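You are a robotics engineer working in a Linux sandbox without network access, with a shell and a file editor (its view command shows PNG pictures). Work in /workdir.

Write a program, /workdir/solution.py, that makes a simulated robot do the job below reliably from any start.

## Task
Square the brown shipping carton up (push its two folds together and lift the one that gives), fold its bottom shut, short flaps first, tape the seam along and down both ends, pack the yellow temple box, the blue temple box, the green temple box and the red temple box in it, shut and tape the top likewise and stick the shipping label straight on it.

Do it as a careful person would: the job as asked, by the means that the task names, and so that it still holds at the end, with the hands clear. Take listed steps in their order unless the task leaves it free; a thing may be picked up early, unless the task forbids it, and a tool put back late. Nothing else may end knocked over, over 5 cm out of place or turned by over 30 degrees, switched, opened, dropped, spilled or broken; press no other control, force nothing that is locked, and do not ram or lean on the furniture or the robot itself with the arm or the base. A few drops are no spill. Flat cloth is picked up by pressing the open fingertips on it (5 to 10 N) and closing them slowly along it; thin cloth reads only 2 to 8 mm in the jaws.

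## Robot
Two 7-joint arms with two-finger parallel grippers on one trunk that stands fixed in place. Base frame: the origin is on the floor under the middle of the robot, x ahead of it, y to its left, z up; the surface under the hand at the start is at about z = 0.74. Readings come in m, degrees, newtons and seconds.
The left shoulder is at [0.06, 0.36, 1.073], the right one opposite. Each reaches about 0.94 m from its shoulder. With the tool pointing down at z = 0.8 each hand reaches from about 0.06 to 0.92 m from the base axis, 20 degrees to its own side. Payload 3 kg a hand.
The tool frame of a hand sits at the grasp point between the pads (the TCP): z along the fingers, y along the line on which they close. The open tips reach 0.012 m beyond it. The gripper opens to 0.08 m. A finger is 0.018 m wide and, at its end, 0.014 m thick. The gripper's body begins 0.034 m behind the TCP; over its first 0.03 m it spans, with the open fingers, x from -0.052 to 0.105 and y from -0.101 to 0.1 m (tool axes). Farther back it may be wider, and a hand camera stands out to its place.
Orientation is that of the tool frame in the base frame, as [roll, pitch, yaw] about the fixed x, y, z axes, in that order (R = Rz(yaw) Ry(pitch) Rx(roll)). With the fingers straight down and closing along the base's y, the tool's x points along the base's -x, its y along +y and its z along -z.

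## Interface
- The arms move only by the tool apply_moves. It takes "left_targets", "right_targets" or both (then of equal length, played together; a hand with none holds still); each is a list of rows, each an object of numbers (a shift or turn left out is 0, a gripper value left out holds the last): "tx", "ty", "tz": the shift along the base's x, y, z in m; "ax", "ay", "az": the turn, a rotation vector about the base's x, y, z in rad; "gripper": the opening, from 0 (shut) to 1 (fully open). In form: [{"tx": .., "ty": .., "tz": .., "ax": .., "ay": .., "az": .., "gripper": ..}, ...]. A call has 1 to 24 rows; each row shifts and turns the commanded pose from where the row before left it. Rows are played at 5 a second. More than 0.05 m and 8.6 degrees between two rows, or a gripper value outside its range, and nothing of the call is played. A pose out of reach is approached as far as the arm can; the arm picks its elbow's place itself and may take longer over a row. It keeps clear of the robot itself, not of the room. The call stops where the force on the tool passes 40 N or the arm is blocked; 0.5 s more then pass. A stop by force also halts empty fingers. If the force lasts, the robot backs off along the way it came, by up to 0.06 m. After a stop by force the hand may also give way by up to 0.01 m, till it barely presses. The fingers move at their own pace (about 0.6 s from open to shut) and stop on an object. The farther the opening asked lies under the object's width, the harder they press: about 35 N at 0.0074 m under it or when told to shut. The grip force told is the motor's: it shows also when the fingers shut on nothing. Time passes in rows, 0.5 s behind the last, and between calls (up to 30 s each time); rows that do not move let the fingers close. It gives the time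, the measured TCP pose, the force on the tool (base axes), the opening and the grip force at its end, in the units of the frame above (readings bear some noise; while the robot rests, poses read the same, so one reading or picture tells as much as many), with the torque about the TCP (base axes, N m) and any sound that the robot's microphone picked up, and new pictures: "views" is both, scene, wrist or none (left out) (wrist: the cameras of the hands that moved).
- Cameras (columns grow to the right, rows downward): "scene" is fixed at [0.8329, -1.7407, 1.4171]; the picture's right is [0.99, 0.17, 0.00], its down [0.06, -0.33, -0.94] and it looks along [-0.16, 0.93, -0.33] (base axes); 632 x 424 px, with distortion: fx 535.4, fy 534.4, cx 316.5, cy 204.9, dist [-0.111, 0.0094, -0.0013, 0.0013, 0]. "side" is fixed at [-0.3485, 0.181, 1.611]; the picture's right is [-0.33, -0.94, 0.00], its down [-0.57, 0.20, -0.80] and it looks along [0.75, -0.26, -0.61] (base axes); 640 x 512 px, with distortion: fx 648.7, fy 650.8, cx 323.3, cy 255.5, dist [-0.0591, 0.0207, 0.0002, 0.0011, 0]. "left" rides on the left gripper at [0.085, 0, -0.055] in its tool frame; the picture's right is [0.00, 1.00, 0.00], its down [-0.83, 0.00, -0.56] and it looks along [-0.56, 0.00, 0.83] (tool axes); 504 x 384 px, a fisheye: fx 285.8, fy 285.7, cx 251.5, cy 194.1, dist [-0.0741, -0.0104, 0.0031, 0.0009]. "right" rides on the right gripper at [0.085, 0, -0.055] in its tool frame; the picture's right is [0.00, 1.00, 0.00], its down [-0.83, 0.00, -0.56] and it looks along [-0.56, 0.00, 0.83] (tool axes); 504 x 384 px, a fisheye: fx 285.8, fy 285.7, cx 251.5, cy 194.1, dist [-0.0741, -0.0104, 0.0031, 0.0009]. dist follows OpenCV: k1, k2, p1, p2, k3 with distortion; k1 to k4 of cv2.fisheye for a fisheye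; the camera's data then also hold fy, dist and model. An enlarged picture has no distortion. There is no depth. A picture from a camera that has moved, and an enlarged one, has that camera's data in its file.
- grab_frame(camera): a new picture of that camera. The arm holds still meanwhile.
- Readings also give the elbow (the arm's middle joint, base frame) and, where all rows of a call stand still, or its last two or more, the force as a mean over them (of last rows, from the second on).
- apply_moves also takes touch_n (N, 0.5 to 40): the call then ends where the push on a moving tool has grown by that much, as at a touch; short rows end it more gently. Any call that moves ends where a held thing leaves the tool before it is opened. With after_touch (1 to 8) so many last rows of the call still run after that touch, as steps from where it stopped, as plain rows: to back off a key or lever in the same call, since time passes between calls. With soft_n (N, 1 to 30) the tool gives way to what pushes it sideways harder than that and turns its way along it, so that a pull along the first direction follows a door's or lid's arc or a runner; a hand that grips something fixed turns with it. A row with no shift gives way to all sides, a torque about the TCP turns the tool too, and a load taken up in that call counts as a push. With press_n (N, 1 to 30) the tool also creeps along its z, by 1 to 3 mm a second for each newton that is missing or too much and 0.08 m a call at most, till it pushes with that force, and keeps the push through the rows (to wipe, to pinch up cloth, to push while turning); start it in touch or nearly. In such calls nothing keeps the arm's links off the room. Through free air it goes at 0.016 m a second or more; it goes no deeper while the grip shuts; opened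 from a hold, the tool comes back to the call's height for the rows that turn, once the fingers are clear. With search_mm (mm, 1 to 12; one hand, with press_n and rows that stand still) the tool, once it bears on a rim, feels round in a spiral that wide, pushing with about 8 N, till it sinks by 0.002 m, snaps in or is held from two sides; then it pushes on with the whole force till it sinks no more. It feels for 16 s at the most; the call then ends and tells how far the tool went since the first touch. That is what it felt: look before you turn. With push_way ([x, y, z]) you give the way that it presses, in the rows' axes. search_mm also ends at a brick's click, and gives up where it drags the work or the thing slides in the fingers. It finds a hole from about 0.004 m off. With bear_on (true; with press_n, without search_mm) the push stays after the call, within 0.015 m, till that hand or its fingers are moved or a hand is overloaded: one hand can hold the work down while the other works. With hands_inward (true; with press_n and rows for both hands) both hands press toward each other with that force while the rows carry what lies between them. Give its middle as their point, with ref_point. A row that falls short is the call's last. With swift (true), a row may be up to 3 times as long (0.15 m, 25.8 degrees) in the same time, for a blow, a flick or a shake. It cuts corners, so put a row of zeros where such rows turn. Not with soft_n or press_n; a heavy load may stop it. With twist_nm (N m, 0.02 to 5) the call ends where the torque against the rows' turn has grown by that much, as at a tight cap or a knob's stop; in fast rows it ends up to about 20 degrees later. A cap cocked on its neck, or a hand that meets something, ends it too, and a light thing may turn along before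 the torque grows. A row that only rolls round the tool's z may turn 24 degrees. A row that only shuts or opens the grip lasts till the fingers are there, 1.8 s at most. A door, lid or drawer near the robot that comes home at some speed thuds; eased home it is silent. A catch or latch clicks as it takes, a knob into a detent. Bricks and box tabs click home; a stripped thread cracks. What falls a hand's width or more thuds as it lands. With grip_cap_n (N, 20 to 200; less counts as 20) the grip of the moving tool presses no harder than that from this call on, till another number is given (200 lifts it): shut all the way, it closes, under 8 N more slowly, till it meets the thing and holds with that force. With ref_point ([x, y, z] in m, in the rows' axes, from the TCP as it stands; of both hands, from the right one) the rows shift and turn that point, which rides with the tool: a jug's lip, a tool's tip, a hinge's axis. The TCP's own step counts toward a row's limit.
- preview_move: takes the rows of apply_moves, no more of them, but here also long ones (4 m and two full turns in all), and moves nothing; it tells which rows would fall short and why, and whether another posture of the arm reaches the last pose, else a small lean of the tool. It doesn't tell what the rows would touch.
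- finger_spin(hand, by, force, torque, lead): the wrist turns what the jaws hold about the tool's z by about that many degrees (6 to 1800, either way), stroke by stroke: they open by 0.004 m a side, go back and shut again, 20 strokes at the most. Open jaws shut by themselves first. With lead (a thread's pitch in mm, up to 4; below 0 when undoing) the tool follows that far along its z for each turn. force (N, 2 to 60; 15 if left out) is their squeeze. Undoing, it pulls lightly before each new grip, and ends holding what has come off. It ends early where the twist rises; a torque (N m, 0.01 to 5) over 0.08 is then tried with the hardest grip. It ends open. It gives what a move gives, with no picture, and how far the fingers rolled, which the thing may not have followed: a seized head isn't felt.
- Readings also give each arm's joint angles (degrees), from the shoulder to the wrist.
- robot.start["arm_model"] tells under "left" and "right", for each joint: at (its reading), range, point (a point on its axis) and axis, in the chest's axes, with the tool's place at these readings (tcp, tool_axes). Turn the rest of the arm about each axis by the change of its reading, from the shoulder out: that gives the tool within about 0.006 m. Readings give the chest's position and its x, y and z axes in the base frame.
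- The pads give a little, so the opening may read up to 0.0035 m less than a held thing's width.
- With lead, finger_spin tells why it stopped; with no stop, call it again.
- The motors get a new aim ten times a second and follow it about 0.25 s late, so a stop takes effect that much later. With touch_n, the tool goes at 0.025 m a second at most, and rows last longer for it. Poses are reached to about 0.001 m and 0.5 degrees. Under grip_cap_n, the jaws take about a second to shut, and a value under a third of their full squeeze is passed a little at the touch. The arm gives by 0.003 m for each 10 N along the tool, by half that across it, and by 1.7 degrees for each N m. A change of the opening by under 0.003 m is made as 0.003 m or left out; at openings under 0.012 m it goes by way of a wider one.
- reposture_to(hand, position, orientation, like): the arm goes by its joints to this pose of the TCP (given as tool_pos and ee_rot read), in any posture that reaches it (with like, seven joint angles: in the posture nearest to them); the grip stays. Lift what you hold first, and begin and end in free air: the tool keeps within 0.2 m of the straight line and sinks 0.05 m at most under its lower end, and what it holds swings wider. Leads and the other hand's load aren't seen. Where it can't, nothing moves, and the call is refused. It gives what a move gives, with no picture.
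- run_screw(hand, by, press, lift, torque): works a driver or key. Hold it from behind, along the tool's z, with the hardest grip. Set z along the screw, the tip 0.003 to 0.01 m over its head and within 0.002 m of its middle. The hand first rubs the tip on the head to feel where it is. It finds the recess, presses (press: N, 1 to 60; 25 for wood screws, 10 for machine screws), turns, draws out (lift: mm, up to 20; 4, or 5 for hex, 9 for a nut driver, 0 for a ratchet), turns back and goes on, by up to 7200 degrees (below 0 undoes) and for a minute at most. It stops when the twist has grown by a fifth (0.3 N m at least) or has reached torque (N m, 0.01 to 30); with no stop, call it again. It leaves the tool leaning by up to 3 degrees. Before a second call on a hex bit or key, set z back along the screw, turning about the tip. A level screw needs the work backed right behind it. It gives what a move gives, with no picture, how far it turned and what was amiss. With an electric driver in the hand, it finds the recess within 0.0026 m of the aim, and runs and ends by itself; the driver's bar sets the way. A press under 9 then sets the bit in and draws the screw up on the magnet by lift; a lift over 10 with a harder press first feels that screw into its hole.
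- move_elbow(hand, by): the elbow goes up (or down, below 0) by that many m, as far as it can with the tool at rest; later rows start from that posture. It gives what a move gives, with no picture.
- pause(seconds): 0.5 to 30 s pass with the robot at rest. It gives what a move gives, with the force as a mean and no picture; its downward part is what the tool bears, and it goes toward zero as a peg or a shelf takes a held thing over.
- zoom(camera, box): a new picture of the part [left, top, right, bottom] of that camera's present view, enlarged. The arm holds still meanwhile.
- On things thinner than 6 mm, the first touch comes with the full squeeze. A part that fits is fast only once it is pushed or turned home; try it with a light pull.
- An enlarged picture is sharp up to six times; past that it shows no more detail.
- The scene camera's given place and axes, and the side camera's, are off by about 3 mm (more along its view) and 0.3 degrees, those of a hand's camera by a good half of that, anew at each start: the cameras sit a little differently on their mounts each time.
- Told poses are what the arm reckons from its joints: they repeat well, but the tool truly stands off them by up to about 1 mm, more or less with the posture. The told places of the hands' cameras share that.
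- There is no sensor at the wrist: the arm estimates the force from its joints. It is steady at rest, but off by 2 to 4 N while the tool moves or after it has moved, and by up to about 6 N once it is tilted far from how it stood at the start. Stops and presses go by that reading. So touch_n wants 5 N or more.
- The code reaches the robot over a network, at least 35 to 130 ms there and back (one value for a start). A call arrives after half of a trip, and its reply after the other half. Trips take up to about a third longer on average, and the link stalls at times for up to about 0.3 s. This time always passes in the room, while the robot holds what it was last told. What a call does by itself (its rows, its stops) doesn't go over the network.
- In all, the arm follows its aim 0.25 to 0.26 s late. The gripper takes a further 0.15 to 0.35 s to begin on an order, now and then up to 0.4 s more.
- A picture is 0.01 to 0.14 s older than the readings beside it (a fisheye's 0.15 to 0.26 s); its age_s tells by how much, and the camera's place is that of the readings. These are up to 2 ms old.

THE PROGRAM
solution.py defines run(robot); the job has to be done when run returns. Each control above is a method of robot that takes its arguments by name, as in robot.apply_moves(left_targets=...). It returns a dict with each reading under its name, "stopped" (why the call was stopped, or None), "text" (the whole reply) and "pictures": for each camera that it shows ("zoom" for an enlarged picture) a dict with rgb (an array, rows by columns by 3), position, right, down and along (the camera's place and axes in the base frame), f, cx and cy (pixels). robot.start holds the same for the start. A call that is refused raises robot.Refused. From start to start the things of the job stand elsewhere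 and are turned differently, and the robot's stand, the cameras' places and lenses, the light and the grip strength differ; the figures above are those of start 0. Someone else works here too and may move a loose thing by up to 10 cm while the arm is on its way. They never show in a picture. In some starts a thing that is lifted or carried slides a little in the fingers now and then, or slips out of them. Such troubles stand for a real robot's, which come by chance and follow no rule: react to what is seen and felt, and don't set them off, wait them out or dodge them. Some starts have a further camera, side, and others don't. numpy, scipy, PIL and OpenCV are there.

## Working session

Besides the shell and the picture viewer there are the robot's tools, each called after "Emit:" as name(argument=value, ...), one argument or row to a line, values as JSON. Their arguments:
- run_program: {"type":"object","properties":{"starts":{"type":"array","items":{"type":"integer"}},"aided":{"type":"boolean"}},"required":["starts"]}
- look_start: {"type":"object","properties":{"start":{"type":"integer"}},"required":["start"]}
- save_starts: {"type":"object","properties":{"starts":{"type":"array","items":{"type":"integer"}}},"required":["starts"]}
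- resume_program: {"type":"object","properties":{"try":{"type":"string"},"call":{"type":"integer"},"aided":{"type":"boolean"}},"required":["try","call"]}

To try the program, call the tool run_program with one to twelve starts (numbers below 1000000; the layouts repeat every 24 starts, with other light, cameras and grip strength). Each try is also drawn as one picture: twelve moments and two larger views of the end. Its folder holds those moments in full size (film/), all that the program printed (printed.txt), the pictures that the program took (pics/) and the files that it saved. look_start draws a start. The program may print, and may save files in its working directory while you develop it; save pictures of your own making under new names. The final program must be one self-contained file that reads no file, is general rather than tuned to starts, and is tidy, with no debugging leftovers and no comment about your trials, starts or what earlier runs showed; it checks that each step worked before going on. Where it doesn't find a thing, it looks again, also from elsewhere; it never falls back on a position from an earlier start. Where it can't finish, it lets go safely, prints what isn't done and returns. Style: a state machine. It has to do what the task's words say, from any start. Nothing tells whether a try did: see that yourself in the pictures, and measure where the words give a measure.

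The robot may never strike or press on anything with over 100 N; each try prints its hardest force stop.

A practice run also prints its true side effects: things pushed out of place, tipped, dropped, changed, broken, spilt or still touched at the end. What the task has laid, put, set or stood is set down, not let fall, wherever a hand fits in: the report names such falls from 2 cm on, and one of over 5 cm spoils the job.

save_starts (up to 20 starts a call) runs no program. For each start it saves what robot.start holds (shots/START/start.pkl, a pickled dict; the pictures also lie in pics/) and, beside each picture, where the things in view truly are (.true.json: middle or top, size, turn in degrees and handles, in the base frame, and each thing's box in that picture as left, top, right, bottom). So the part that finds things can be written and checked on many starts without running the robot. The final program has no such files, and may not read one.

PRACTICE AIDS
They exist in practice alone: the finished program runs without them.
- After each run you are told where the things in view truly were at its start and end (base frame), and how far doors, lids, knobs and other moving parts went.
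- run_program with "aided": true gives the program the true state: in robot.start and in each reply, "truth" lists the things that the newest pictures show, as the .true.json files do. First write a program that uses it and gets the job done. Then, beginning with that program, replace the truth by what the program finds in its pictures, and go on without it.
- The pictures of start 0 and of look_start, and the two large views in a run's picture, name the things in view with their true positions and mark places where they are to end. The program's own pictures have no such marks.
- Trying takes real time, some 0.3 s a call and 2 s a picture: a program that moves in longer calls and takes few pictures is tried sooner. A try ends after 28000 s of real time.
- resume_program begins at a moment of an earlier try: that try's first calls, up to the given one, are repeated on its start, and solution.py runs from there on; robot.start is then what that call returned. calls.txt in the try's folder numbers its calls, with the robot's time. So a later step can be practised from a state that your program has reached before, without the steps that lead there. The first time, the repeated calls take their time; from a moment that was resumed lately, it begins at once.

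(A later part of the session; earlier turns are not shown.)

Emit:
run_program(
  starts=[218,222,223,224],
  aided=true,
)

```text
start 218: the program ran to its end; ended at 607 s after 304 calls; force stops 0; side effects: none; picture: runs/110_start218/film.png
truly, at the start (base frame, m): brown shipping carton middle [0.645, -0.168, 0.742], turned -45.0 degrees; yellow temple box middle [0.473, -0.083, 0.757], turned -141.0 degrees; brown shipping carton inside top [0.613, -0.2, 0.828], turned -45.0 degrees; blue temple box middle [0.378, -0.023, 0.757], turned -103.0 degrees; green temple box middle [0.564, 0.012, 0.757], turned 46.0 degrees; red temple box middle [0.538, 0.08, 0.757], turned -135.0 degrees; shipping label middle [0.634, 0.139, 0.815], turned -45.0 degrees; label feeder middle [0.653, 0.158, 0.777], turned -45.0 degrees; brown shipping carton left bottom flap middle [0.556, -0.207, 0.749], turned to 0.0 degrees (shut 90.0, open 0.0); brown shipping carton front bottom flap middle [0.578, -0.235, 0.742], turned to 0.0 degrees (shut 90.0, open 0.0); brown shipping carton left wall middle [0.62, -0.144, 0.749], turned to 2.0 degrees (shut 90.0, open 0.0); brown shipping carton back bottom flap middle [0.699, -0.355, 0.752], turned to 0.0 degrees (shut 90.0, open 0.0); brown shipping carton left top flap middle [0.684, -0.08, 0.749], turned to 0.0 degrees (shut 90.0, open 0.0); brown shipping carton back wall middle [0.765, -0.289, 0.752], turned to 178.0 degrees (shut 90.0, open 0.0); brown shipping carton right bottom flap middle [0.726, -0.377, 0.745], turned to -0.0 degrees (shut 90.0, open 0.0); brown shipping carton front top flap middle [0.711, -0.102, 0.742], turned to 0.0 degrees (shut 90.0, open 0.0)
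truly, at the end (base frame, m): brown shipping carton middle [0.765, -0.264, 0.792], turned -80.0 degrees; yellow temple box middle [0.677, -0.187, 0.764], turned -164.0 degrees; brown shipping carton inside top [0.68, -0.279, 0.748], turned -80.0 degrees; blue temple box middle [0.712, -0.375, 0.764], turned -169.0 degrees; green temple box middle [0.705, -0.332, 0.764], turned 10.0 degrees; red temple box middle [0.693, -0.263, 0.762], turned 11.0 degrees; shipping label middle [0.634, 0.139, 0.815], turned -45.0 degrees; brown shipping carton front top flap middle [0.767, -0.264, 0.886], turned to -1.5 degrees (shut 90.0, open 0.0); brown shipping carton back top flap middle [0.597, -0.301, 0.886], turned to 1.0 degrees (shut 90.0, open 0.0); brown shipping carton right top flap middle [0.703, -0.402, 0.882], turned to 0.0 degrees (shut 90.0, open 0.0); brown shipping carton left top flap middle [0.658, -0.162, 0.882], turned to -0.6 degrees (shut 90.0, open 0.0); brown shipping carton right wall middle [0.703, -0.402, 0.792], turned to 87.9 degrees (shut 90.0, open 0.0); brown shipping carton back wall middle [0.596, -0.301, 0.792], turned to 92.1 degrees (shut 90.0, open 0.0); brown shipping carton left wall middle [0.658, -0.163, 0.792], turned to 87.9 degrees (shut 90.0, open 0.0); brown shipping carton front bottom flap middle [0.723, -0.272, 0.742], turned to 90.0 degrees (shut 90.0, open 0.0); brown shipping carton right bottom flap middle [0.693, -0.36, 0.745], turned to 89.7 degrees (shut 90.0, open 0.0)
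truly, parts that move: brown shipping carton left bottom flap turns from 90 (shut) to 0 (open) degrees: 0 at the start, 0 to 130.9 on the way, 89.7 at the end; brown shipping carton front bottom flap turns from 90 (shut) to 0 (open) degrees: 0 at the start, -0.8 to 90.3 on the way, 90 at the end; brown shipping carton left wall turns from 90 (shut) to 0 (open) degrees: 2 at the start, 2 to 132 on the way, 87.9 at the end; brown shipping carton back bottom flap turns from 90 (shut) to 0 (open) degrees: 0 at the start, -5 to 90.4 on the way, 90 at the end; brown shipping carton left top flap turns from 90 (shut) to 0 (open) degrees: 0 at the start, -0.7 to 0 on the way, -0.6 at the end; brown shipping carton back wall turns from 90 (shut) to 0 (open) degrees: 178 at the start, 48 to 178 on the way, 92.1 at the end; brown shipping carton right bottom flap turns from 90 (shut) to 0 (open) degrees: -0 at the start, -0.1 to 132.3 on the way, 89.7 at the end; brown shipping carton front top flap turns from 90 (shut) to 0 (open) degrees: 0 at the start, -2.5 to 1.2 on the way, -1.5 at the end
304 end bring_back real=1175 ['fold its top', 'tape its top', 'put the tape gun back', 'stick the label on straight'] {'take_gun': 2, 'pick_box': 4}

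start 222: the program ran to its end; ended at 679 s after 341 calls; force stops 0; side effects: none; picture: runs/110_start222/film.png
truly, at the start (base frame, m): yellow temple box middle [0.541, -0.151, 0.757], turned 47.0 degrees; brown shipping carton inside top [0.629, -0.294, 0.828], turned -45.0 degrees; blue temple box middle [0.46, -0.143, 0.757], turned -134.0 degrees; green temple box middle [0.645, -0.045, 0.757], turned 23.0 degrees; red temple box middle [0.536, 0.006, 0.757], turned 40.0 degrees; shipping label middle [0.689, 0.113, 0.815], turned -43.0 degrees; brown shipping carton left bottom flap middle [0.572, -0.3, 0.749], turned to 0.0 degrees (shut 90.0, open 0.0); brown shipping carton front bottom flap middle [0.594, -0.328, 0.742], turned to 0.0 degrees (shut 90.0, open 0.0); label feeder middle [0.706, 0.133, 0.777], turned -43.0 degrees; brown shipping carton back bottom flap middle [0.714, -0.449, 0.752], turned to 0.0 degrees (shut 90.0, open 0.0); brown shipping carton left wall middle [0.637, -0.237, 0.749], turned to 2.0 degrees (shut 90.0, open 0.0); brown shipping carton right bottom flap middle [0.741, -0.471, 0.745], turned to -0.0 degrees (shut 90.0, open 0.0); brown shipping carton back wall middle [0.78, -0.383, 0.752], turned to 178.0 degrees (shut 90.0, open 0.0); brown shipping carton right wall middle [0.805, -0.409, 0.745], turned to 2.0 degrees (shut 90.0, open 0.0); brown shipping carton left top flap middle [0.701, -0.174, 0.749], turned to 0.0 degrees (shut 90.0, open 0.0); brown shipping carton front top flap middle [0.728, -0.196, 0.742], turned to 0.0 degrees (shut 90.0, open 0.0)
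truly, at the end (base frame, m): brown shipping carton middle [0.833, -0.317, 0.792], turned -77.0 degrees; yellow temple box middle [0.742, -0.24, 0.764], turned 16.0 degrees; brown shipping carton inside top [0.749, -0.337, 0.748], turned -77.0 degrees; blue temple box middle [0.781, -0.43, 0.764], turned -168.0 degrees; green temple box middle [0.752, -0.281, 0.764], turned 16.0 degrees; red temple box middle [0.769, -0.355, 0.763], turned 13.0 degrees; shipping label middle [0.689, 0.113, 0.815], turned -43.0 degrees; brown shipping carton front top flap middle [0.834, -0.317, 0.886], turned to -1.5 degrees (shut 90.0, open 0.0); brown shipping carton back top flap middle [0.666, -0.362, 0.886], turned to 1.0 degrees (shut 90.0, open 0.0); brown shipping carton right top flap middle [0.776, -0.459, 0.882], turned to -0.0 degrees (shut 90.0, open 0.0); brown shipping carton left top flap middle [0.722, -0.221, 0.882], turned to -0.6 degrees (shut 90.0, open 0.0); brown shipping carton back wall middle [0.665, -0.362, 0.792], turned to 92.3 degrees (shut 90.0, open 0.0); brown shipping carton right wall middle [0.776, -0.459, 0.792], turned to 87.7 degrees (shut 90.0, open 0.0); brown shipping carton left wall middle [0.722, -0.221, 0.792], turned to 87.7 degrees (shut 90.0, open 0.0); brown shipping carton front bottom flap middle [0.791, -0.327, 0.742], turned to 90.0 degrees (shut 90.0, open 0.0); carton leaflet middle [0.946, -0.131, 0.888], turned -51.0 degrees
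truly, parts that move: brown shipping carton left bottom flap turns from 90 (shut) to 0 (open) degrees: 0 at the start, 0 to 129.6 on the way, 89.7 at the end; brown shipping carton front bottom flap turns from 90 (shut) to 0 (open) degrees: 0 at the start, -1.4 to 90.3 on the way, 90 at the end; brown shipping carton back bottom flap turns from 90 (shut) to 0 (open) degrees: 0 at the start, -5.1 to 90.3 on the way, 90 at the end; brown shipping carton left wall turns from 90 (shut) to 0 (open) degrees: 2 at the start, 2 to 131.7 on the way, 87.7 at the end; brown shipping carton right bottom flap turns from 90 (shut) to 0 (open) degrees: -0 at the start, -0 to 132.7 on the way, 89.7 at the end; brown shipping carton back wall turns from 90 (shut) to 0 (open) degrees: 178 at the start, 48.3 to 178 on the way, 92.3 at the end; brown shipping carton right wall turns from 90 (shut) to 0 (open) degrees: 2 at the start, 2 to 131.7 on the way, 87.7 at the end; brown shipping carton left top flap turns from 90 (shut) to 0 (open) degrees: 0 at the start, -0.8 to 0 on the way, -0.6 at the end
341 end bring_back real=1302 ['fold its top', 'tape its top', 'put the tape gun back', 'stick the label on straight'] {'take_gun': 4, 'pick_box': 5, 'shift_box': 1}

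start 223: the program ran to its end; ended at 603 s after 305 calls; force stops 0; side effects: none; picture: runs/110_start223/film.png
truly, at the start (base frame, m): brown shipping carton middle [0.645, -0.168, 0.742], turned -45.0 degrees; yellow temple box middle [0.457, -0.094, 0.757], turned 47.0 degrees; brown shipping carton inside top [0.613, -0.2, 0.828], turned -45.0 degrees; blue temple box middle [0.4, -0.018, 0.757], turned -88.0 degrees; green temple box middle [0.564, 0.012, 0.757], turned 46.0 degrees; red temple box middle [0.507, 0.068, 0.757], turned 43.0 degrees; shipping label middle [0.634, 0.139, 0.815], turned -45.0 degrees; brown shipping carton left bottom flap middle [0.556, -0.207, 0.749], turned to 0.0 degrees (shut 90.0, open 0.0); label feeder middle [0.653, 0.158, 0.777], turned -45.0 degrees; brown shipping carton front bottom flap middle [0.578, -0.235, 0.742], turned to 0.0 degrees (shut 90.0, open 0.0); brown shipping carton left wall middle [0.62, -0.144, 0.749], turned to 2.0 degrees (shut 90.0, open 0.0); brown shipping carton back bottom flap middle [0.699, -0.355, 0.752], turned to 0.0 degrees (shut 90.0, open 0.0); brown shipping carton back wall middle [0.765, -0.289, 0.752], turned to 178.0 degrees (shut 90.0, open 0.0); brown shipping carton left top flap middle [0.684, -0.08, 0.749], turned to 0.0 degrees (shut 90.0, open 0.0); brown shipping carton right bottom flap middle [0.726, -0.377, 0.745], turned to -0.0 degrees (shut 90.0, open 0.0); brown shipping carton front top flap middle [0.711, -0.102, 0.742], turned to 0.0 degrees (shut 90.0, open 0.0)
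truly, at the end (base frame, m): brown shipping carton middle [0.774, -0.273, 0.792], turned -79.0 degrees; yellow temple box middle [0.686, -0.198, 0.764], turned 14.0 degrees; brown shipping carton inside top [0.689, -0.29, 0.748], turned -79.0 degrees; blue temple box middle [0.724, -0.385, 0.764], turned -168.0 degrees; green temple box middle [0.715, -0.344, 0.764], turned -168.0 degrees; red temple box middle [0.702, -0.272, 0.762], turned 11.0 degrees; shipping label middle [0.634, 0.139, 0.815], turned -45.0 degrees; brown shipping carton front top flap middle [0.775, -0.273, 0.886], turned to -1.5 degrees (shut 90.0, open 0.0); brown shipping carton back top flap middle [0.606, -0.311, 0.886], turned to 1.3 degrees (shut 90.0, open 0.0); brown shipping carton right top flap middle [0.713, -0.412, 0.882], turned to -0.0 degrees (shut 90.0, open 0.0); brown shipping carton left top flap middle [0.666, -0.173, 0.882], turned to -0.3 degrees (shut 90.0, open 0.0); brown shipping carton back wall middle [0.605, -0.312, 0.792], turned to 91.8 degrees (shut 90.0, open 0.0); brown shipping carton right wall middle [0.713, -0.412, 0.792], turned to 88.2 degrees (shut 90.0, open 0.0); brown shipping carton left wall middle [0.666, -0.173, 0.792], turned to 88.2 degrees (shut 90.0, open 0.0); brown shipping carton front bottom flap middle [0.732, -0.281, 0.742], turned to 90.0 degrees (shut 90.0, open 0.0); brown shipping carton right bottom flap middle [0.703, -0.37, 0.745], turned to 89.7 degrees (shut 90.0, open 0.0)
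truly, parts that move: brown shipping carton left bottom flap turns from 90 (shut) to 0 (open) degrees: 0 at the start, 0 to 130.4 on the way, 89.7 at the end; brown shipping carton front bottom flap turns from 90 (shut) to 0 (open) degrees: 0 at the start, -1.5 to 90.3 on the way, 90 at the end; brown shipping carton left wall turns from 90 (shut) to 0 (open) degrees: 2 at the start, 2 to 131.8 on the way, 88.2 at the end; brown shipping carton back bottom flap turns from 90 (shut) to 0 (open) degrees: 0 at the start, -5 to 90.3 on the way, 90 at the end; brown shipping carton back wall turns from 90 (shut) to 0 (open) degrees: 178 at the start, 48.2 to 178 on the way, 91.8 at the end; brown shipping carton left top flap turns from 90 (shut) to 0 (open) degrees: 0 at the start, -0.3 to 0 on the way, -0.3 at the end; brown shipping carton right bottom flap turns from 90 (shut) to 0 (open) degrees: -0 at the start, -0 to 133.5 on the way, 89.7 at the end; brown shipping carton front top flap turns from 90 (shut) to 0 (open) degrees: 0 at the start, -2.2 to 1.2 on the way, -1.5 at the end
305 end bring_back real=1173 ['fold its top', 'tape its top', 'put the tape gun back', 'stick the label on straight'] {'take_gun': 2, 'pick_box': 4}

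start 224: the program ran to its end; ended at 658 s after 317 calls; force stops 0; side effects: none; picture: runs/110_start224/film.png
truly, at the start (base frame, m): brown shipping carton middle [0.645, -0.239, 0.742], turned -45.0 degrees; yellow temple box middle [0.457, -0.165, 0.757], turned 47.0 degrees; brown shipping carton inside top [0.613, -0.271, 0.828], turned -45.0 degrees; blue temple box middle [0.378, -0.091, 0.757], turned 20.0 degrees; green temple box middle [0.564, -0.059, 0.757], turned 46.0 degrees; red temple box middle [0.507, -0.002, 0.757], turned 43.0 degrees; shipping label middle [0.634, 0.069, 0.815], turned -45.0 degrees; brown shipping carton left bottom flap middle [0.556, -0.278, 0.749], turned to 0.0 degrees (shut 90.0, open 0.0); brown shipping carton front bottom flap middle [0.579, -0.305, 0.742], turned to 0.0 degrees (shut 90.0, open 0.0); brown shipping carton left wall middle [0.62, -0.214, 0.749], turned to 2.0 degrees (shut 90.0, open 0.0); label feeder middle [0.653, 0.087, 0.777], turned -45.0 degrees; brown shipping carton back bottom flap middle [0.699, -0.425, 0.752], turned to 0.0 degrees (shut 90.0, open 0.0); brown shipping carton left top flap middle [0.684, -0.151, 0.749], turned to 0.0 degrees (shut 90.0, open 0.0); brown shipping carton front top flap middle [0.711, -0.173, 0.742], turned to 0.0 degrees (shut 90.0, open 0.0); brown shipping carton back wall middle [0.765, -0.359, 0.752], turned to 178.0 degrees (shut 90.0, open 0.0); brown shipping carton right bottom flap middle [0.726, -0.448, 0.745], turned to -0.0 degrees (shut 90.0, open 0.0)
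truly, at the end (base frame, m): brown shipping carton middle [0.784, -0.313, 0.792], turned -74.0 degrees; yellow temple box middle [0.683, -0.242, 0.764], turned 18.0 degrees; brown shipping carton inside top [0.7, -0.336, 0.748], turned -74.0 degrees; blue temple box middle [0.731, -0.426, 0.764], turned 11.0 degrees; green temple box middle [0.697, -0.283, 0.764], turned 20.0 degrees; red temple box middle [0.718, -0.352, 0.762], turned 14.0 degrees; shipping label middle [0.634, 0.069, 0.815], turned -45.0 degrees; brown shipping carton front top flap middle [0.785, -0.313, 0.886], turned to -1.4 degrees (shut 90.0, open 0.0); brown shipping carton back top flap middle [0.619, -0.366, 0.886], turned to 0.6 degrees (shut 90.0, open 0.0); brown shipping carton right top flap middle [0.734, -0.457, 0.882], turned to -0.0 degrees (shut 90.0, open 0.0); brown shipping carton left top flap middle [0.668, -0.222, 0.882], turned to -0.5 degrees (shut 90.0, open 0.0); brown shipping carton back wall middle [0.618, -0.366, 0.792], turned to 92.3 degrees (shut 90.0, open 0.0); brown shipping carton right wall middle [0.733, -0.457, 0.792], turned to 87.7 degrees (shut 90.0, open 0.0); brown shipping carton left wall middle [0.668, -0.222, 0.792], turned to 87.7 degrees (shut 90.0, open 0.0); brown shipping carton front bottom flap middle [0.742, -0.325, 0.742], turned to 90.0 degrees (shut 90.0, open 0.0); brown shipping carton right bottom flap middle [0.72, -0.416, 0.745], turned to 89.7 degrees (shut 90.0, open 0.0)
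truly, parts that move: brown shipping carton left bottom flap turns from 90 (shut) to 0 (open) degrees: 0 at the start, 0 to 128.7 on the way, 89.7 at the end; brown shipping carton front bottom flap turns from 90 (shut) to 0 (open) degrees: 0 at the start, -1.3 to 90.3 on the way, 90 at the end; brown shipping carton left wall turns from 90 (shut) to 0 (open) degrees: 2 at the start, 2 to 132.2 on the way, 87.7 at the end; brown shipping carton back bottom flap turns from 90 (shut) to 0 (open) degrees: 0 at the start, -5.4 to 90.3 on the way, 90 at the end; brown shipping carton left top flap turns from 90 (shut) to 0 (open) degrees: 0 at the start, -0.8 to 0 on the way, -0.5 at the end; brown shipping carton front top flap turns from 90 (shut) to 0 (open) degrees: 0 at the start, -4.9 to 1.2 on the way, -1.4 at the end; brown shipping carton back wall turns from 90 (shut) to 0 (open) degrees: 178 at the start, 47.8 to 178 on the way, 92.3 at the end; brown shipping carton right bottom flap turns from 90 (shut) to 0 (open) degrees: -0 at the start, -0.3 to 132.1 on the way, 89.7 at the end
55 TROUBLE fold_short_flaps the hand does not pass between the long flaps ['fold_short_flaps:1054', 'require:780']
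317 end bring_back real=1260 ['fold its top', 'tape its top', 'put the tape gun back', 'stick the label on straight'] {'take_gun': 2, 'pick_box': 4}
```

```bash
cd /workdir; ls src hist | tail -30; wc -l src/*; cat build.sh; ls runs | tail -20
```

```text
hist:
src_076
src_079
src_080
src_081
src_083
src_085
src_089
src_092
src_094
src_098
src_105
src_107
src_108

src:
10_geometry.py
20_models.py
30_vision.py
40_arms.py
50_job.py
60_tape.py
70_pack.py
80_label.py
90_run.py
   134 src/10_geometry.py
   191 src/20_models.py
   318 src/30_vision.py
   117 src/40_arms.py
   363 src/50_job.py
   401 src/60_tape.py
   367 src/70_pack.py
   107 src/80_label.py
   111 src/90_run.py
  2109 total
#!/bin/bash
# build.sh [resume_try call] ; env STOP, START ; FINAL=1 for the clean file
cd /workdir; cat src/[1-9]*.py > solution.py
if [ -z "$FINAL" ]; then
  cat dev/tail.py >> solution.py
  R=""; if [ -n "$1" ]; then R=$(ls /workdir/runs/$1*/st_$(printf %03d $2)_*.pkl | tail -1); fi
  echo "RESUME='$R'; STOP='$STOP'; START='$START'; QUIET=bool('$Q')" >> solution.py; echo "resume=$R"
  [ -f dev/exp.py ] && cat dev/exp.py >> solution.py
fi
python3 -m py_compile solution.py && wc -l solution.py
108_start212
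108_start213
108_start214
108_start215
109_start216
109_start217
109_start218
109_start219
109_start220
109_start221
109_start222
109_start223
109_start224
109_start225
109_start226
109_start227
110_start218
110_start222
110_start223
110_start224
```

```bash
cd /workdir; cat src/50_job.py
```

```text
# ---------------------------------------------------------------- the job

STEPS = ("square the carton", "fold its bottom", "tape its bottom", "pack the boxes", "fold its top", "tape its top",
         "put the tape gun back", "stick the label on straight")
PARKED = {"left": Pose((0.30, 0.26, 1.14), aim(-45)), "right": Pose((0.50, -0.50, 1.12), aim(20))}
PARKED_POSTURE = {"left": (23, -57, 0, 155, 0, 82, -22), "right": (-17, -17, 0, 130, 0, 67, -38)}
OVERVIEW = {"left": Pose((0.39, 0.03, 1.10), aim(-45)), "right": Pose((0.62, -0.36, 1.19), aim(45, -5))}
NEAR, RIGHT, FAR, LEFT = range(4)
UNBENT = (0.3, 0.3, 0.3, 0.3)                   # how far flaps that were never folded may lean
SHUT = (1, 0, 1, 0)                             # and how far those that are held or taped shut
TAKING_GUN = (10, 66, -35, 65, 75, 48, 95)      # a posture of the right arm


def ramp(x, start, end):
    return float(np.clip((x - start) / (end - start), 0, 1))


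def require(condition, complaint):
    if not condition:
        raise Trouble(complaint)


class Job:
    """Each state is a method that does one step, checks it and names the next state."""

    def __init__(self, robot):
        self.arms, self.to_do = Arms(robot), list(STEPS)
        self.table = self.flat = self.carton = self.label = self.gun = None
        self.gun_home = self.gun_place = None
        self.shear, self.boxes, self.held, self.slot, self.roomy = 2, {}, None, 0.0, True
        self.grip, self.since_rip, self.taped, self.strips, self.searches = None, [], False, 0, 0
        self.bite = self.idle = self.depth = 0.0
        self.rim_press, self.gap, self.skew = 0.0025, 0.0, 0.0
        self.clamped = self.label_held = False

    def done(self, step):
        self.to_do = [other for other in self.to_do if other != step]

    def park(self, *hands):
        """Bring hands that are in free air to rest beside the work, with the elbows up."""
        for hand in hands:
            self.arms.reposture(hand, PARKED[hand], PARKED_POSTURE[hand])

    # ---- looking

    def leaflet(self):
        """The stand of the packing leaflet at the back of the table."""
        foot = self.table.at(self.table.local(SHOULDER["left"])[0] + 0.66, 0.338, 0, rot(X, -16))
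        return Block(foot, (0, 0, 0), (0.55, 0.1, 0.37))

    def obstacles(self, but=None):
        """The loose things on the table, the feeder and the leaflet."""
        return ([block for colour, block in self.boxes.items() if colour != but]
                + feeder_blocks(self.label) + gun_blocks(self.gun) + [self.leaflet()])

    def survey(self):
        """Find the flat carton, the table's edge, the tape gun, the label and the boxes."""
        arms, boxes = self.arms, {}
        flat = table = gun = label = None
        for dx, dy in ((0, 0), (0.06, -0.06), (-0.06, -0.04), (0.0, 0.08)):
            arms.fly(right=OVERVIEW["right"].moved((dx, dy, 0)), left=OVERVIEW["left"].moved((dx, dy / 2, 0)), rest=1)
            right, left = arms.shot("right"), arms.shot("left")
            flat = flat or find_flat_carton(right, right.pose.p)
            if flat is None:
                continue
            table = table or find_table(right, flat)
            gun = gun or find_gun(right, flat(0.42, 0, 0), 0.35)
            for shot in (left, right):
                label = label or find_label(shot, flat(-0.25, 0.2, 0), 0.3, FEEDER_TOP, flat.yaw + 90)
                for colour in PACKING_ORDER:
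                    boxes[colour] = (boxes.get(colour)
                                     or find_box(shot, colour, flat.at(-0.2, 0, 0), 0.38, postures=[BOX]))
            if table and gun and label and all(boxes.values()):
                self.flat, self.table, self.label, self.boxes = flat, table, label, boxes
                self.gun = self.gun_home = gun
                return "open_tube"
        raise Trouble("not all the things of the job can be seen")

    def review_boxes(self):
        """Someone may have moved a box meanwhile; the left hand looks at them again."""
        self.arms.fly(left=OVERVIEW["left"], rest=1)
        shot = self.arms.shot("left")
        self.boxes = {colour: find_box(shot, colour, block.pose, 0.18, postures=[BOX]) or block
                      for colour, block in self.boxes.items()}

    def take_viewpoints(self, middle):
        """Both hands look at a point: the right one from the front, the left one from the left."""
        yaw = self.table.yaw
        self.arms.fly(right=looking_at(middle, 0.42, aim(yaw + 80, 5)),
                      left=looking_at(middle, 0.46, aim(yaw, 25)), rest=1)
        return [self.arms.shot(hand) for hand in SHOULDER]

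    def see_lying(self, shots, spread=0.012):
        sights = carton_sights(shots, self.flat(0.08, 0, 0.03), 0.29)
        found, score = fit(sights, lambda q: corners_of(lying_carton(on_table(*q[:3]), abs(q[3]))),
                           (*self.flat.p[:2], self.flat.yaw, self.shear), (spread, spread, 3, 2 + self.shear / 3))
        require(score > 0.5, "the lying carton is not where it was")
        self.flat, self.shear = on_table(*found[:3]), abs(found[3]) if abs(found[3]) > 4.5 else 2

    def see_carton(self, shots=None, spread=0.012, shear=1.0, flaps=(3, 3, 3, 3), doubt=False):
        """Measure the standing carton, starting from what is expected of it. In doubt, its long
        flaps may stand quite otherwise."""
        old = self.carton
        shots = shots or self.take_viewpoints(old.pose(0, 0, old.crease - 0.02))

        def carton(q):
            return Carton(on_table(*q[:3]), old.upright, q[3], q[4:])

        sights = carton_sights(shots, old.pose(0, 0, old.waist + 0.02), 0.25 + spread)
        for flap in (NEAR, FAR) * doubt:
            old.flaps[flap] = max((0, 10, 20, 30, 40, 50, 90), key=lambda angle: cover(
                sights, corners_of(old.folded(flap, angle).boards())) - 4 * abs(angle - old.flaps[flap]))
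        for widen, enough in ((1, 0.5), (3, 0.38)):
            found, score = fit(sights, lambda q: corners_of(carton(q).boards()),
                               (*old.pose.p[:2], old.pose.yaw, old.shear, *old.flaps),
                               (spread * widen, spread * widen, 3 * widen, shear, *flaps),
                               pull=vec(0, 0, 0, 40, 40, 40, 40, 40))
            if score > enough:
                self.carton = carton(found)
                return self.carton
        raise Trouble("the standing carton is not where it was")

    # ---- erecting the carton

    def squeeze_poses(self, y, shear, give=0.0):
        """Both hands at the folds of the lying carton while it is opened to a shear. Late in the
        stroke the left fold is lifted too, so that the rising wall clears the left hand."""
        late = ramp(shear, 35, 70)
        tilt = 9.5 * late
        left = self.flat.at(LONG * (0.5 - cos(tilt)) - 0.001, y, LONG * sin(tilt) + 0.005,
                            aim(0, 28 * late), TOE - Z * 0.004)
        right = self.flat.at(LONG / 2 + SHORT * cos(shear - tilt) + BOARD * sin(shear) + give, y,
                             BOARD + SHORT * sin(shear - tilt),
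                             aim(0, 16 - 14 * late, 6 - 6 * late), HEEL - Z * 0.0055)
        return left, right

    def open_tube(self):
        """Push the two folds together and lift the one that gives."""
        arms, skin, others = self.arms, hand_skin(0), self.obstacles()

        def room(y):
            poses = [pose.moved(self.flat.R[:, 0] * shift) for shear in (2, 50, 84)
                     for pose, shift in zip(self.squeeze_poses(y, shear), (-0.005, 0.008))]
            return min(min(clearance(pose(skin), others) for pose in poses), 0.012) - 0.05 * abs(y + 0.01)

        for _ in range(3):
            planned, y = self.flat, max(np.arange(-0.035, 0.036, 0.005), key=room)
            left, right = self.squeeze_poses(y, self.shear)
            along = self.flat.R[:, 0]
            arms.fly(left=left.moved(Z * 0.13), right=right.moved(Z * 0.13), jaws={"left": 0, "right": 0}, rest=1)
            self.see_lying([arms.shot(hand) for hand in SHOULDER])
            if np.linalg.norm(self.flat.p - planned.p) < 0.01:
                break
        left, right = self.squeeze_poses(y, self.shear)
        low = 0.012 + 0.03 * sin(self.shear)      # coming from over the carton, the left fingers clear their place
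        arms.move(left=[left.moved(Z * z + along * x) for x, z in ((0.023, 0.05), (0.023, low), (-0.007, low))],
                  right=[right.moved(Z * z + along * 0.007) for z in (0.05, 0.012)], step=0.015)
        arms.move(left=[left.moved(-along * 0.005), left], right=right.moved(along * 0.007), step=0.002)
        free = arms.force("right") - arms.force("left")
        for give in np.arange(-0.003, -0.02, -0.002):
            arms.move(right=right.moved(along * give), step=0.002)
            if (arms.force("right") - arms.force("left") - free) @ along > 18:
                break
        stroke = [self.squeeze_poses(y, s, give + 0.005 * ramp(s, 20, 50))
                  for s in (5, 10, 20, 35, 45, 55, 65, 75, 84, 70, 55, 45)]
        left, right = map(list, zip(*stroke))
        left.append(left[-1].moved(Z * 0.01 - along * 0.008))
        right += [self.squeeze_poses(y, s, give + more)[1] for s, more in ((35, 0.016), (28, 0.032))]
        arms.move(left=left[:9], right=right[:9], step=0.009, turn=3)
        arms.move(left=left[9:], right=right[9:], step=0.012, turn=4)
        arms.fly(left=left[-1].moved(Z * 0.16 - along * 0.01), right=right[-1].moved(Z * 0.14 + along * 0.02))
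        self.shear = 32
        self.see_lying(self.take_viewpoints(self.flat(0.075, 0, 0.04)))
        require(self.shear > 17, "the carton did not stay open")
        return "stand_up"

    def stand_up(self):
        """Pinch the upper bottom flap and swing the carton onto its top flaps."""
        arms, flat = self.arms, self.flat
        x, height = SHORT / 2 * cos(self.shear) + 0.015, 1.5 * BOARD + SHORT * sin(self.shear)
        half = WALL / 2 + FLAP
        length = 2 * half - 0.011
        middle_y = np.clip(flat.local(self.table(self.table.local(flat(x, 0, 0))[0], 0.15, 0))[1], -0.09, 0.06)

        def holding(y, z, pitch):
            return flat.at(x, y, z, aim(0, 0, 90 - pitch))

        pitch = next(p for p in range(28, 50, 2) if height + 0.035 * sin(p) - 0.101 * cos(p) > 0.008 or p == 48)
        pinch = holding(half - length, height, pitch)
        back = -flat.R[:, 1]
        arms.fly(right=flat.at(x, -0.2, 0.26, aim(0, 0, 20)), jaws={"right": 0.036})
        arms.reposture("right", pinch.moved(back * 0.06 + Z * 0.07), (-50, 25, 35, 134, 95, 36, -60))
        arms.move(right=[pinch.moved(back * 0.045 + Z * 0.012), pinch], step=0.015)
        shear = self.shear + 9      # lifted, the tube opens further
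        foot, height = middle_y - SHORT / 2 * sin(shear), 1.5 * BOARD + SHORT * sin(shear)
        places = [Carton(flat.at(x - 0.015 - shift, middle_y, 0), False, shear + 8)
                  for shift in np.arange(0, 0.1, 0.02)]
        places[1:] = [place for place in places[1:]
                      if min(clearance(board.skin(), self.obstacles()) for board in place.boards()) > 0.025]
        carton = next((place for place in places
                       if slack("left", flap_grips(place.pose, place.shear)[0]) > 0.015), places[-1])
        swing = [holding(half + (foot - half) * ramp(t, pitch, 90) - length * cos(t) + height * sin(t),
                         length * sin(t) + height * cos(t) + 0.028 * ramp(t, pitch, 70), max(pitch, t))
                 .moved((carton.pose.p - places[0].pose.p) * ramp(t, 55, 90))
                 for t in (4, 14, 24, pitch - 4, 52, 62, 75, 90)]
        arms.grip(right=0.015)      # shut at once, the slanting jaws would crease the flap
        for pose in swing[:4]:
            with contextlib.suppress(Trouble):      # the robot halts where the flap comes loose between the jaws
                arms.move(right=pose, step=0.012)
        arms.grip(right=0)
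        require(arms.holds_board("right"), "the flap is not in the jaws")
        arms.move(right=swing[4:], step=0.025, turn=5)
        arms.move(right=swing[-1].moved(-Z * 0.032), step=0.002, touch_n=6)
        arms.grip(right=0.036)
        arms.fly(right=swing[-1].moved(Z * 0.05))
        self.carton = carton
        self.see_carton(shear=6)
        return "square"

    def work_poses(self):
        """Places for folding and taping, the best for both hands' reach first."""
        start = self.table.local(SHOULDER["left"])[0] + 0.81
        return [self.table.at(start + shift, 0.133, 0, rot(Z, -15)) for shift in np.arange(0, 0.12, 0.01)]

    def work_pose(self):
        outline = Block(Pose(), (-LONG / 2, -SHORT / 2, 0), (LONG / 2, SHORT / 2, 0.03)).skin()
        poses = self.work_poses()
        return next((pose for pose in poses if clearance(pose(outline), self.obstacles()) > 0.018), poses[-1])

    def misplaced(self):
        off = self.work_pose().inverse() @ self.carton.pose
        return np.linalg.norm(off.p) > 0.02 or abs(off.yaw) > 7

    def square(self):
        """Take both short flaps and bend the carton past square, so that it springs back to it."""
        self.review_boxes()
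        arms, carton, goal = self.arms, self.carton, self.work_pose()
        offset = next(e for e in np.arange(0, 0.06, 0.01)
                      if slack("left", flap_grips(carton.pose, carton.shear, 0.045, e)[0]) > 0.012 or e > 0.045)
        aloft = self.work_poses()[0].at(-offset, 0.01, 0)

        def holding_between(a, b, share, shear):
            pose = on_table(*(a.p + share * (b.p - a.p))[:2], a.yaw + share * wrap(b.yaw - a.yaw))
            return flap_grips(pose, shear, 0.045, offset)

        left, right = flap_grips(carton.pose, carton.shear, 0, offset)
        over, high = left.moved(Z * 0.05 - left.R[:, 2] * 0.03), right.moved(Z * 0.12 + self.table.R[:, 0] * 0.03)
        arms.reposture("right", high, (-60, 45, 77, 98, -49, 66, 15))      # the elbow makes way for the left wrist
        arms.fly(left=[Pose(over.p + Z * 0.05 - self.table.R[:, 0] * 0.15, aim(self.table.yaw - 80)), over],
                 right=[high, right.moved(Z * 0.06)], jaws={"left": 0.034, "right": 0.034})
        arms.move(left=[left.moved(Z * 0.03), left], right=[right.moved(Z * 0.03), right], step=0.015)
        arms.grip(left=0, right=0)
        require(all(map(arms.holds_board, SHOULDER)), "a short flap is not in the jaws")
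        path = [holding_between(carton.pose, aloft, ramp(s, carton.shear, 90), s)
                for s in np.linspace(carton.shear, 137, 12)]
        path += [holding_between(aloft, goal, ramp(s, 115, 88), s) for s in (125, 110, 98, 88)]
        path += [flap_grips(goal, 88, z, offset) for z in (0.008, 0)]
        left, right = map(list, zip(*path))
        arms.move(left=left, right=right, step=0.015, turn=5)
        arms.grip(left=0.034, right=0.034)
        arms.fly(left=left[-1].moved(Z * 0.06), right=right[-1].moved(Z * 0.06))
        arms.fly(left=Pose(left[-1].p + Z * 0.12 - self.table.R[:, 0] * 0.12, aim(self.table.yaw - 60)),
                 right=right[-1].moved(Z * 0.18))
        self.carton = Carton(goal, False, 88)
        require(self.see_carton(shear=4).shear > 80, "the carton is not square")
        self.done("square the carton")
        return "fold_short_flaps"

    # ---- folding

    def fold_short_flaps(self):
        """Lead each short flap in by its rim, so far that it stays nearly shut."""
        arms = self.arms
        self.park("left", "right")
        if self.misplaced():
            return "bring_back"
        for side, flap in ((1, RIGHT), (-1, LEFT)):
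            carton = self.carton
            if carton.flaps[flap] > 62:
                continue

            def pressing(angle):
                reach, out = (FLAP - 0.002, 0.008) if angle <= 90 else (0.059, -FINGER)
                return carton.pose.at(side * (LONG / 2 + 0.0015 - reach * sin(angle) + out), y,
                                      carton.crease - INSET + reach * cos(angle) + 0.002 * sin(angle),
                                      aim(90, -12), TIP)

            first = carton.flaps[flap]
            y = 0.017 + FLAP / 2 * (sin(carton.flaps[NEAR]) - sin(carton.flaps[FAR]))      # between the long flaps
            arms.fly(left=PARKED["left"], right=pressing(first).moved(Z * (0.12 - FLAP * cos(first))),
                     jaws={"right": 0}, rest=1)
            arms.move(right=[pressing(first).moved(Z * 0.008), pressing(first)], step=0.006)
            arms.move(right=[pressing(a) for a in (8, 16, 24, 35, 45) if a > first] or pressing(first), step=0.009)
            require(not arms.move(right=[pressing(a) for a in (55, 65, 78, 90) if a > first], step=0.005, touch_n=13),
                    "the hand does not pass between the long flaps")
            arms.move(right=[pressing(a) for a in (100, 110, 120, 130, 134 if carton.upright else 138)],
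                      step=0.005, touch_n=12)
            arms.move(right=arms.target["right"].moved(Z * 0.07), step=0.015)
            arms.fly(right=pressing(90).moved(Z * 0.14))
            carton.flaps[flap] = 72
            self.see_carton(flaps=[10 if i == flap else 3 for i in range(4)])
            require(self.carton.flaps[flap] > 62, "a short flap did not stay down")
        return "fold_long_flaps"

    def fold_long_flaps(self):
        """Hold the short flaps down, fold the long ones over them and keep the seam shut."""
        arms, carton = self.arms, self.carton
        at, crease, hinge = carton.pose.at, carton.crease, SHORT / 2 + BOARD / 2

        def pushing_far(angle):
            return at(-0.102, hinge - 0.058 * sin(angle) + 0.002 * cos(angle) + FINGER,
                      crease + 0.058 * cos(angle) + 0.002 * sin(angle), aim(0, 55), HEEL)

        def pressing_near(angle):
            reach = FLAP - self.rim_press
            return at(0.04, reach * sin(angle) - hinge - 0.004,
                      crease + reach * cos(angle) + 0.002 * sin(angle), aim(90), TIP)

        lean, hold = min(carton.flaps[FAR], 0) - 12, at(0, -0.04, crease - 0.005, aim(90, 8), TIP)
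        arms.fly(right=hold.moved(Z * 0.125), left=at(-0.26, 0.06, crease + 0.15, aim(0, 45)),
                 jaws={"right": STROKE, "left": 0}, rest=1)
        arms.move(right=hold.moved(Z * 0.04), step=0.02)
        arms.move(right=hold, step=0.008)
        arms.move(left=[pushing_far(lean).moved(carton.pose.R @ vec(-0.068, 0, 0.022)), pushing_far(lean)], step=0.025)
        arms.move(left=[pushing_far(a) for a in (0, 10, 20, 30, 45, 60, 75, 90)]
                  + [at(-0.102, 0.0425, crease - 0.0025, aim(0, 55), HEEL)], step=0.008)
        require(arms.force("left")[2] < 20, "the far flap does not go down")
        arms.fly(right=hold.moved(Z * 0.125), step=0.03)
        arms.move(right=[pressing_near(0).moved(Z * 0.035), pressing_near(0).moved(Z * 0.008)],
                  jaws={"right": 0}, step=0.015, rest=2)
        arms.move(right=[pressing_near(a) for a in (0, 8, 16, 24, 35, 45, 55, 65, 78, 90)]
                  + [at(0.04, 0, crease - 0.001, aim(90), TIP)], step=0.007)
        arms.move(left=[at(-0.102, 0.04, crease + 0.028, aim(0, 55), HEEL), self.holding_seam(0.03)],
                  jaws={"left": 0.048}, step=0.015, rest=2)
        arms.move(left=self.holding_seam(-0.008), step=0.007)
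        arms.move(right=at(0.04, 0, crease + 0.06, aim(90)))
        carton.flaps[:], self.taped, self.strips = 90, False, 0
        if not self.looks_shut():
            self.rim_press = min(self.rim_press + 0.001, 0.005)
            raise Trouble("a long flap is not down")
        self.done("fold its top" if carton.upright else "fold its bottom")
        return "find_gun_home"

    def looks_shut(self):
        """Measure the carton with the right hand alone, while the left one holds its seam."""
        pose = self.carton.pose
        self.arms.fly(right=looking_at(pose(0.04, 0, self.carton.crease), 0.3, aim(pose.yaw + 90, 20)), rest=1)
        with contextlib.suppress(Trouble):
            return min(self.see_carton([self.arms.shot("right")], spread=0.006, flaps=SHUT, doubt=True).flaps) > 78
        return False

    def holding_seam(self, height):
        """The left hand's open fingers on both long flaps, at their left end."""
        return self.carton.pose.at(-0.1, 0, self.carton.crease + height, aim(0, 50), HEEL)

    def press_seam(self):
        """Bear on the seam anew, from above it: a stop of either hand relaxes the left one."""
        self.arms.move(left=self.holding_seam(0.025), step=0.025)
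        self.arms.settle("left")
        self.arms.move(left=self.holding_seam(-0.008), step=0.007)

    def holds_seam(self):
        return np.linalg.norm(self.arms.pose("left").p - self.holding_seam(0).p) < 0.02
```

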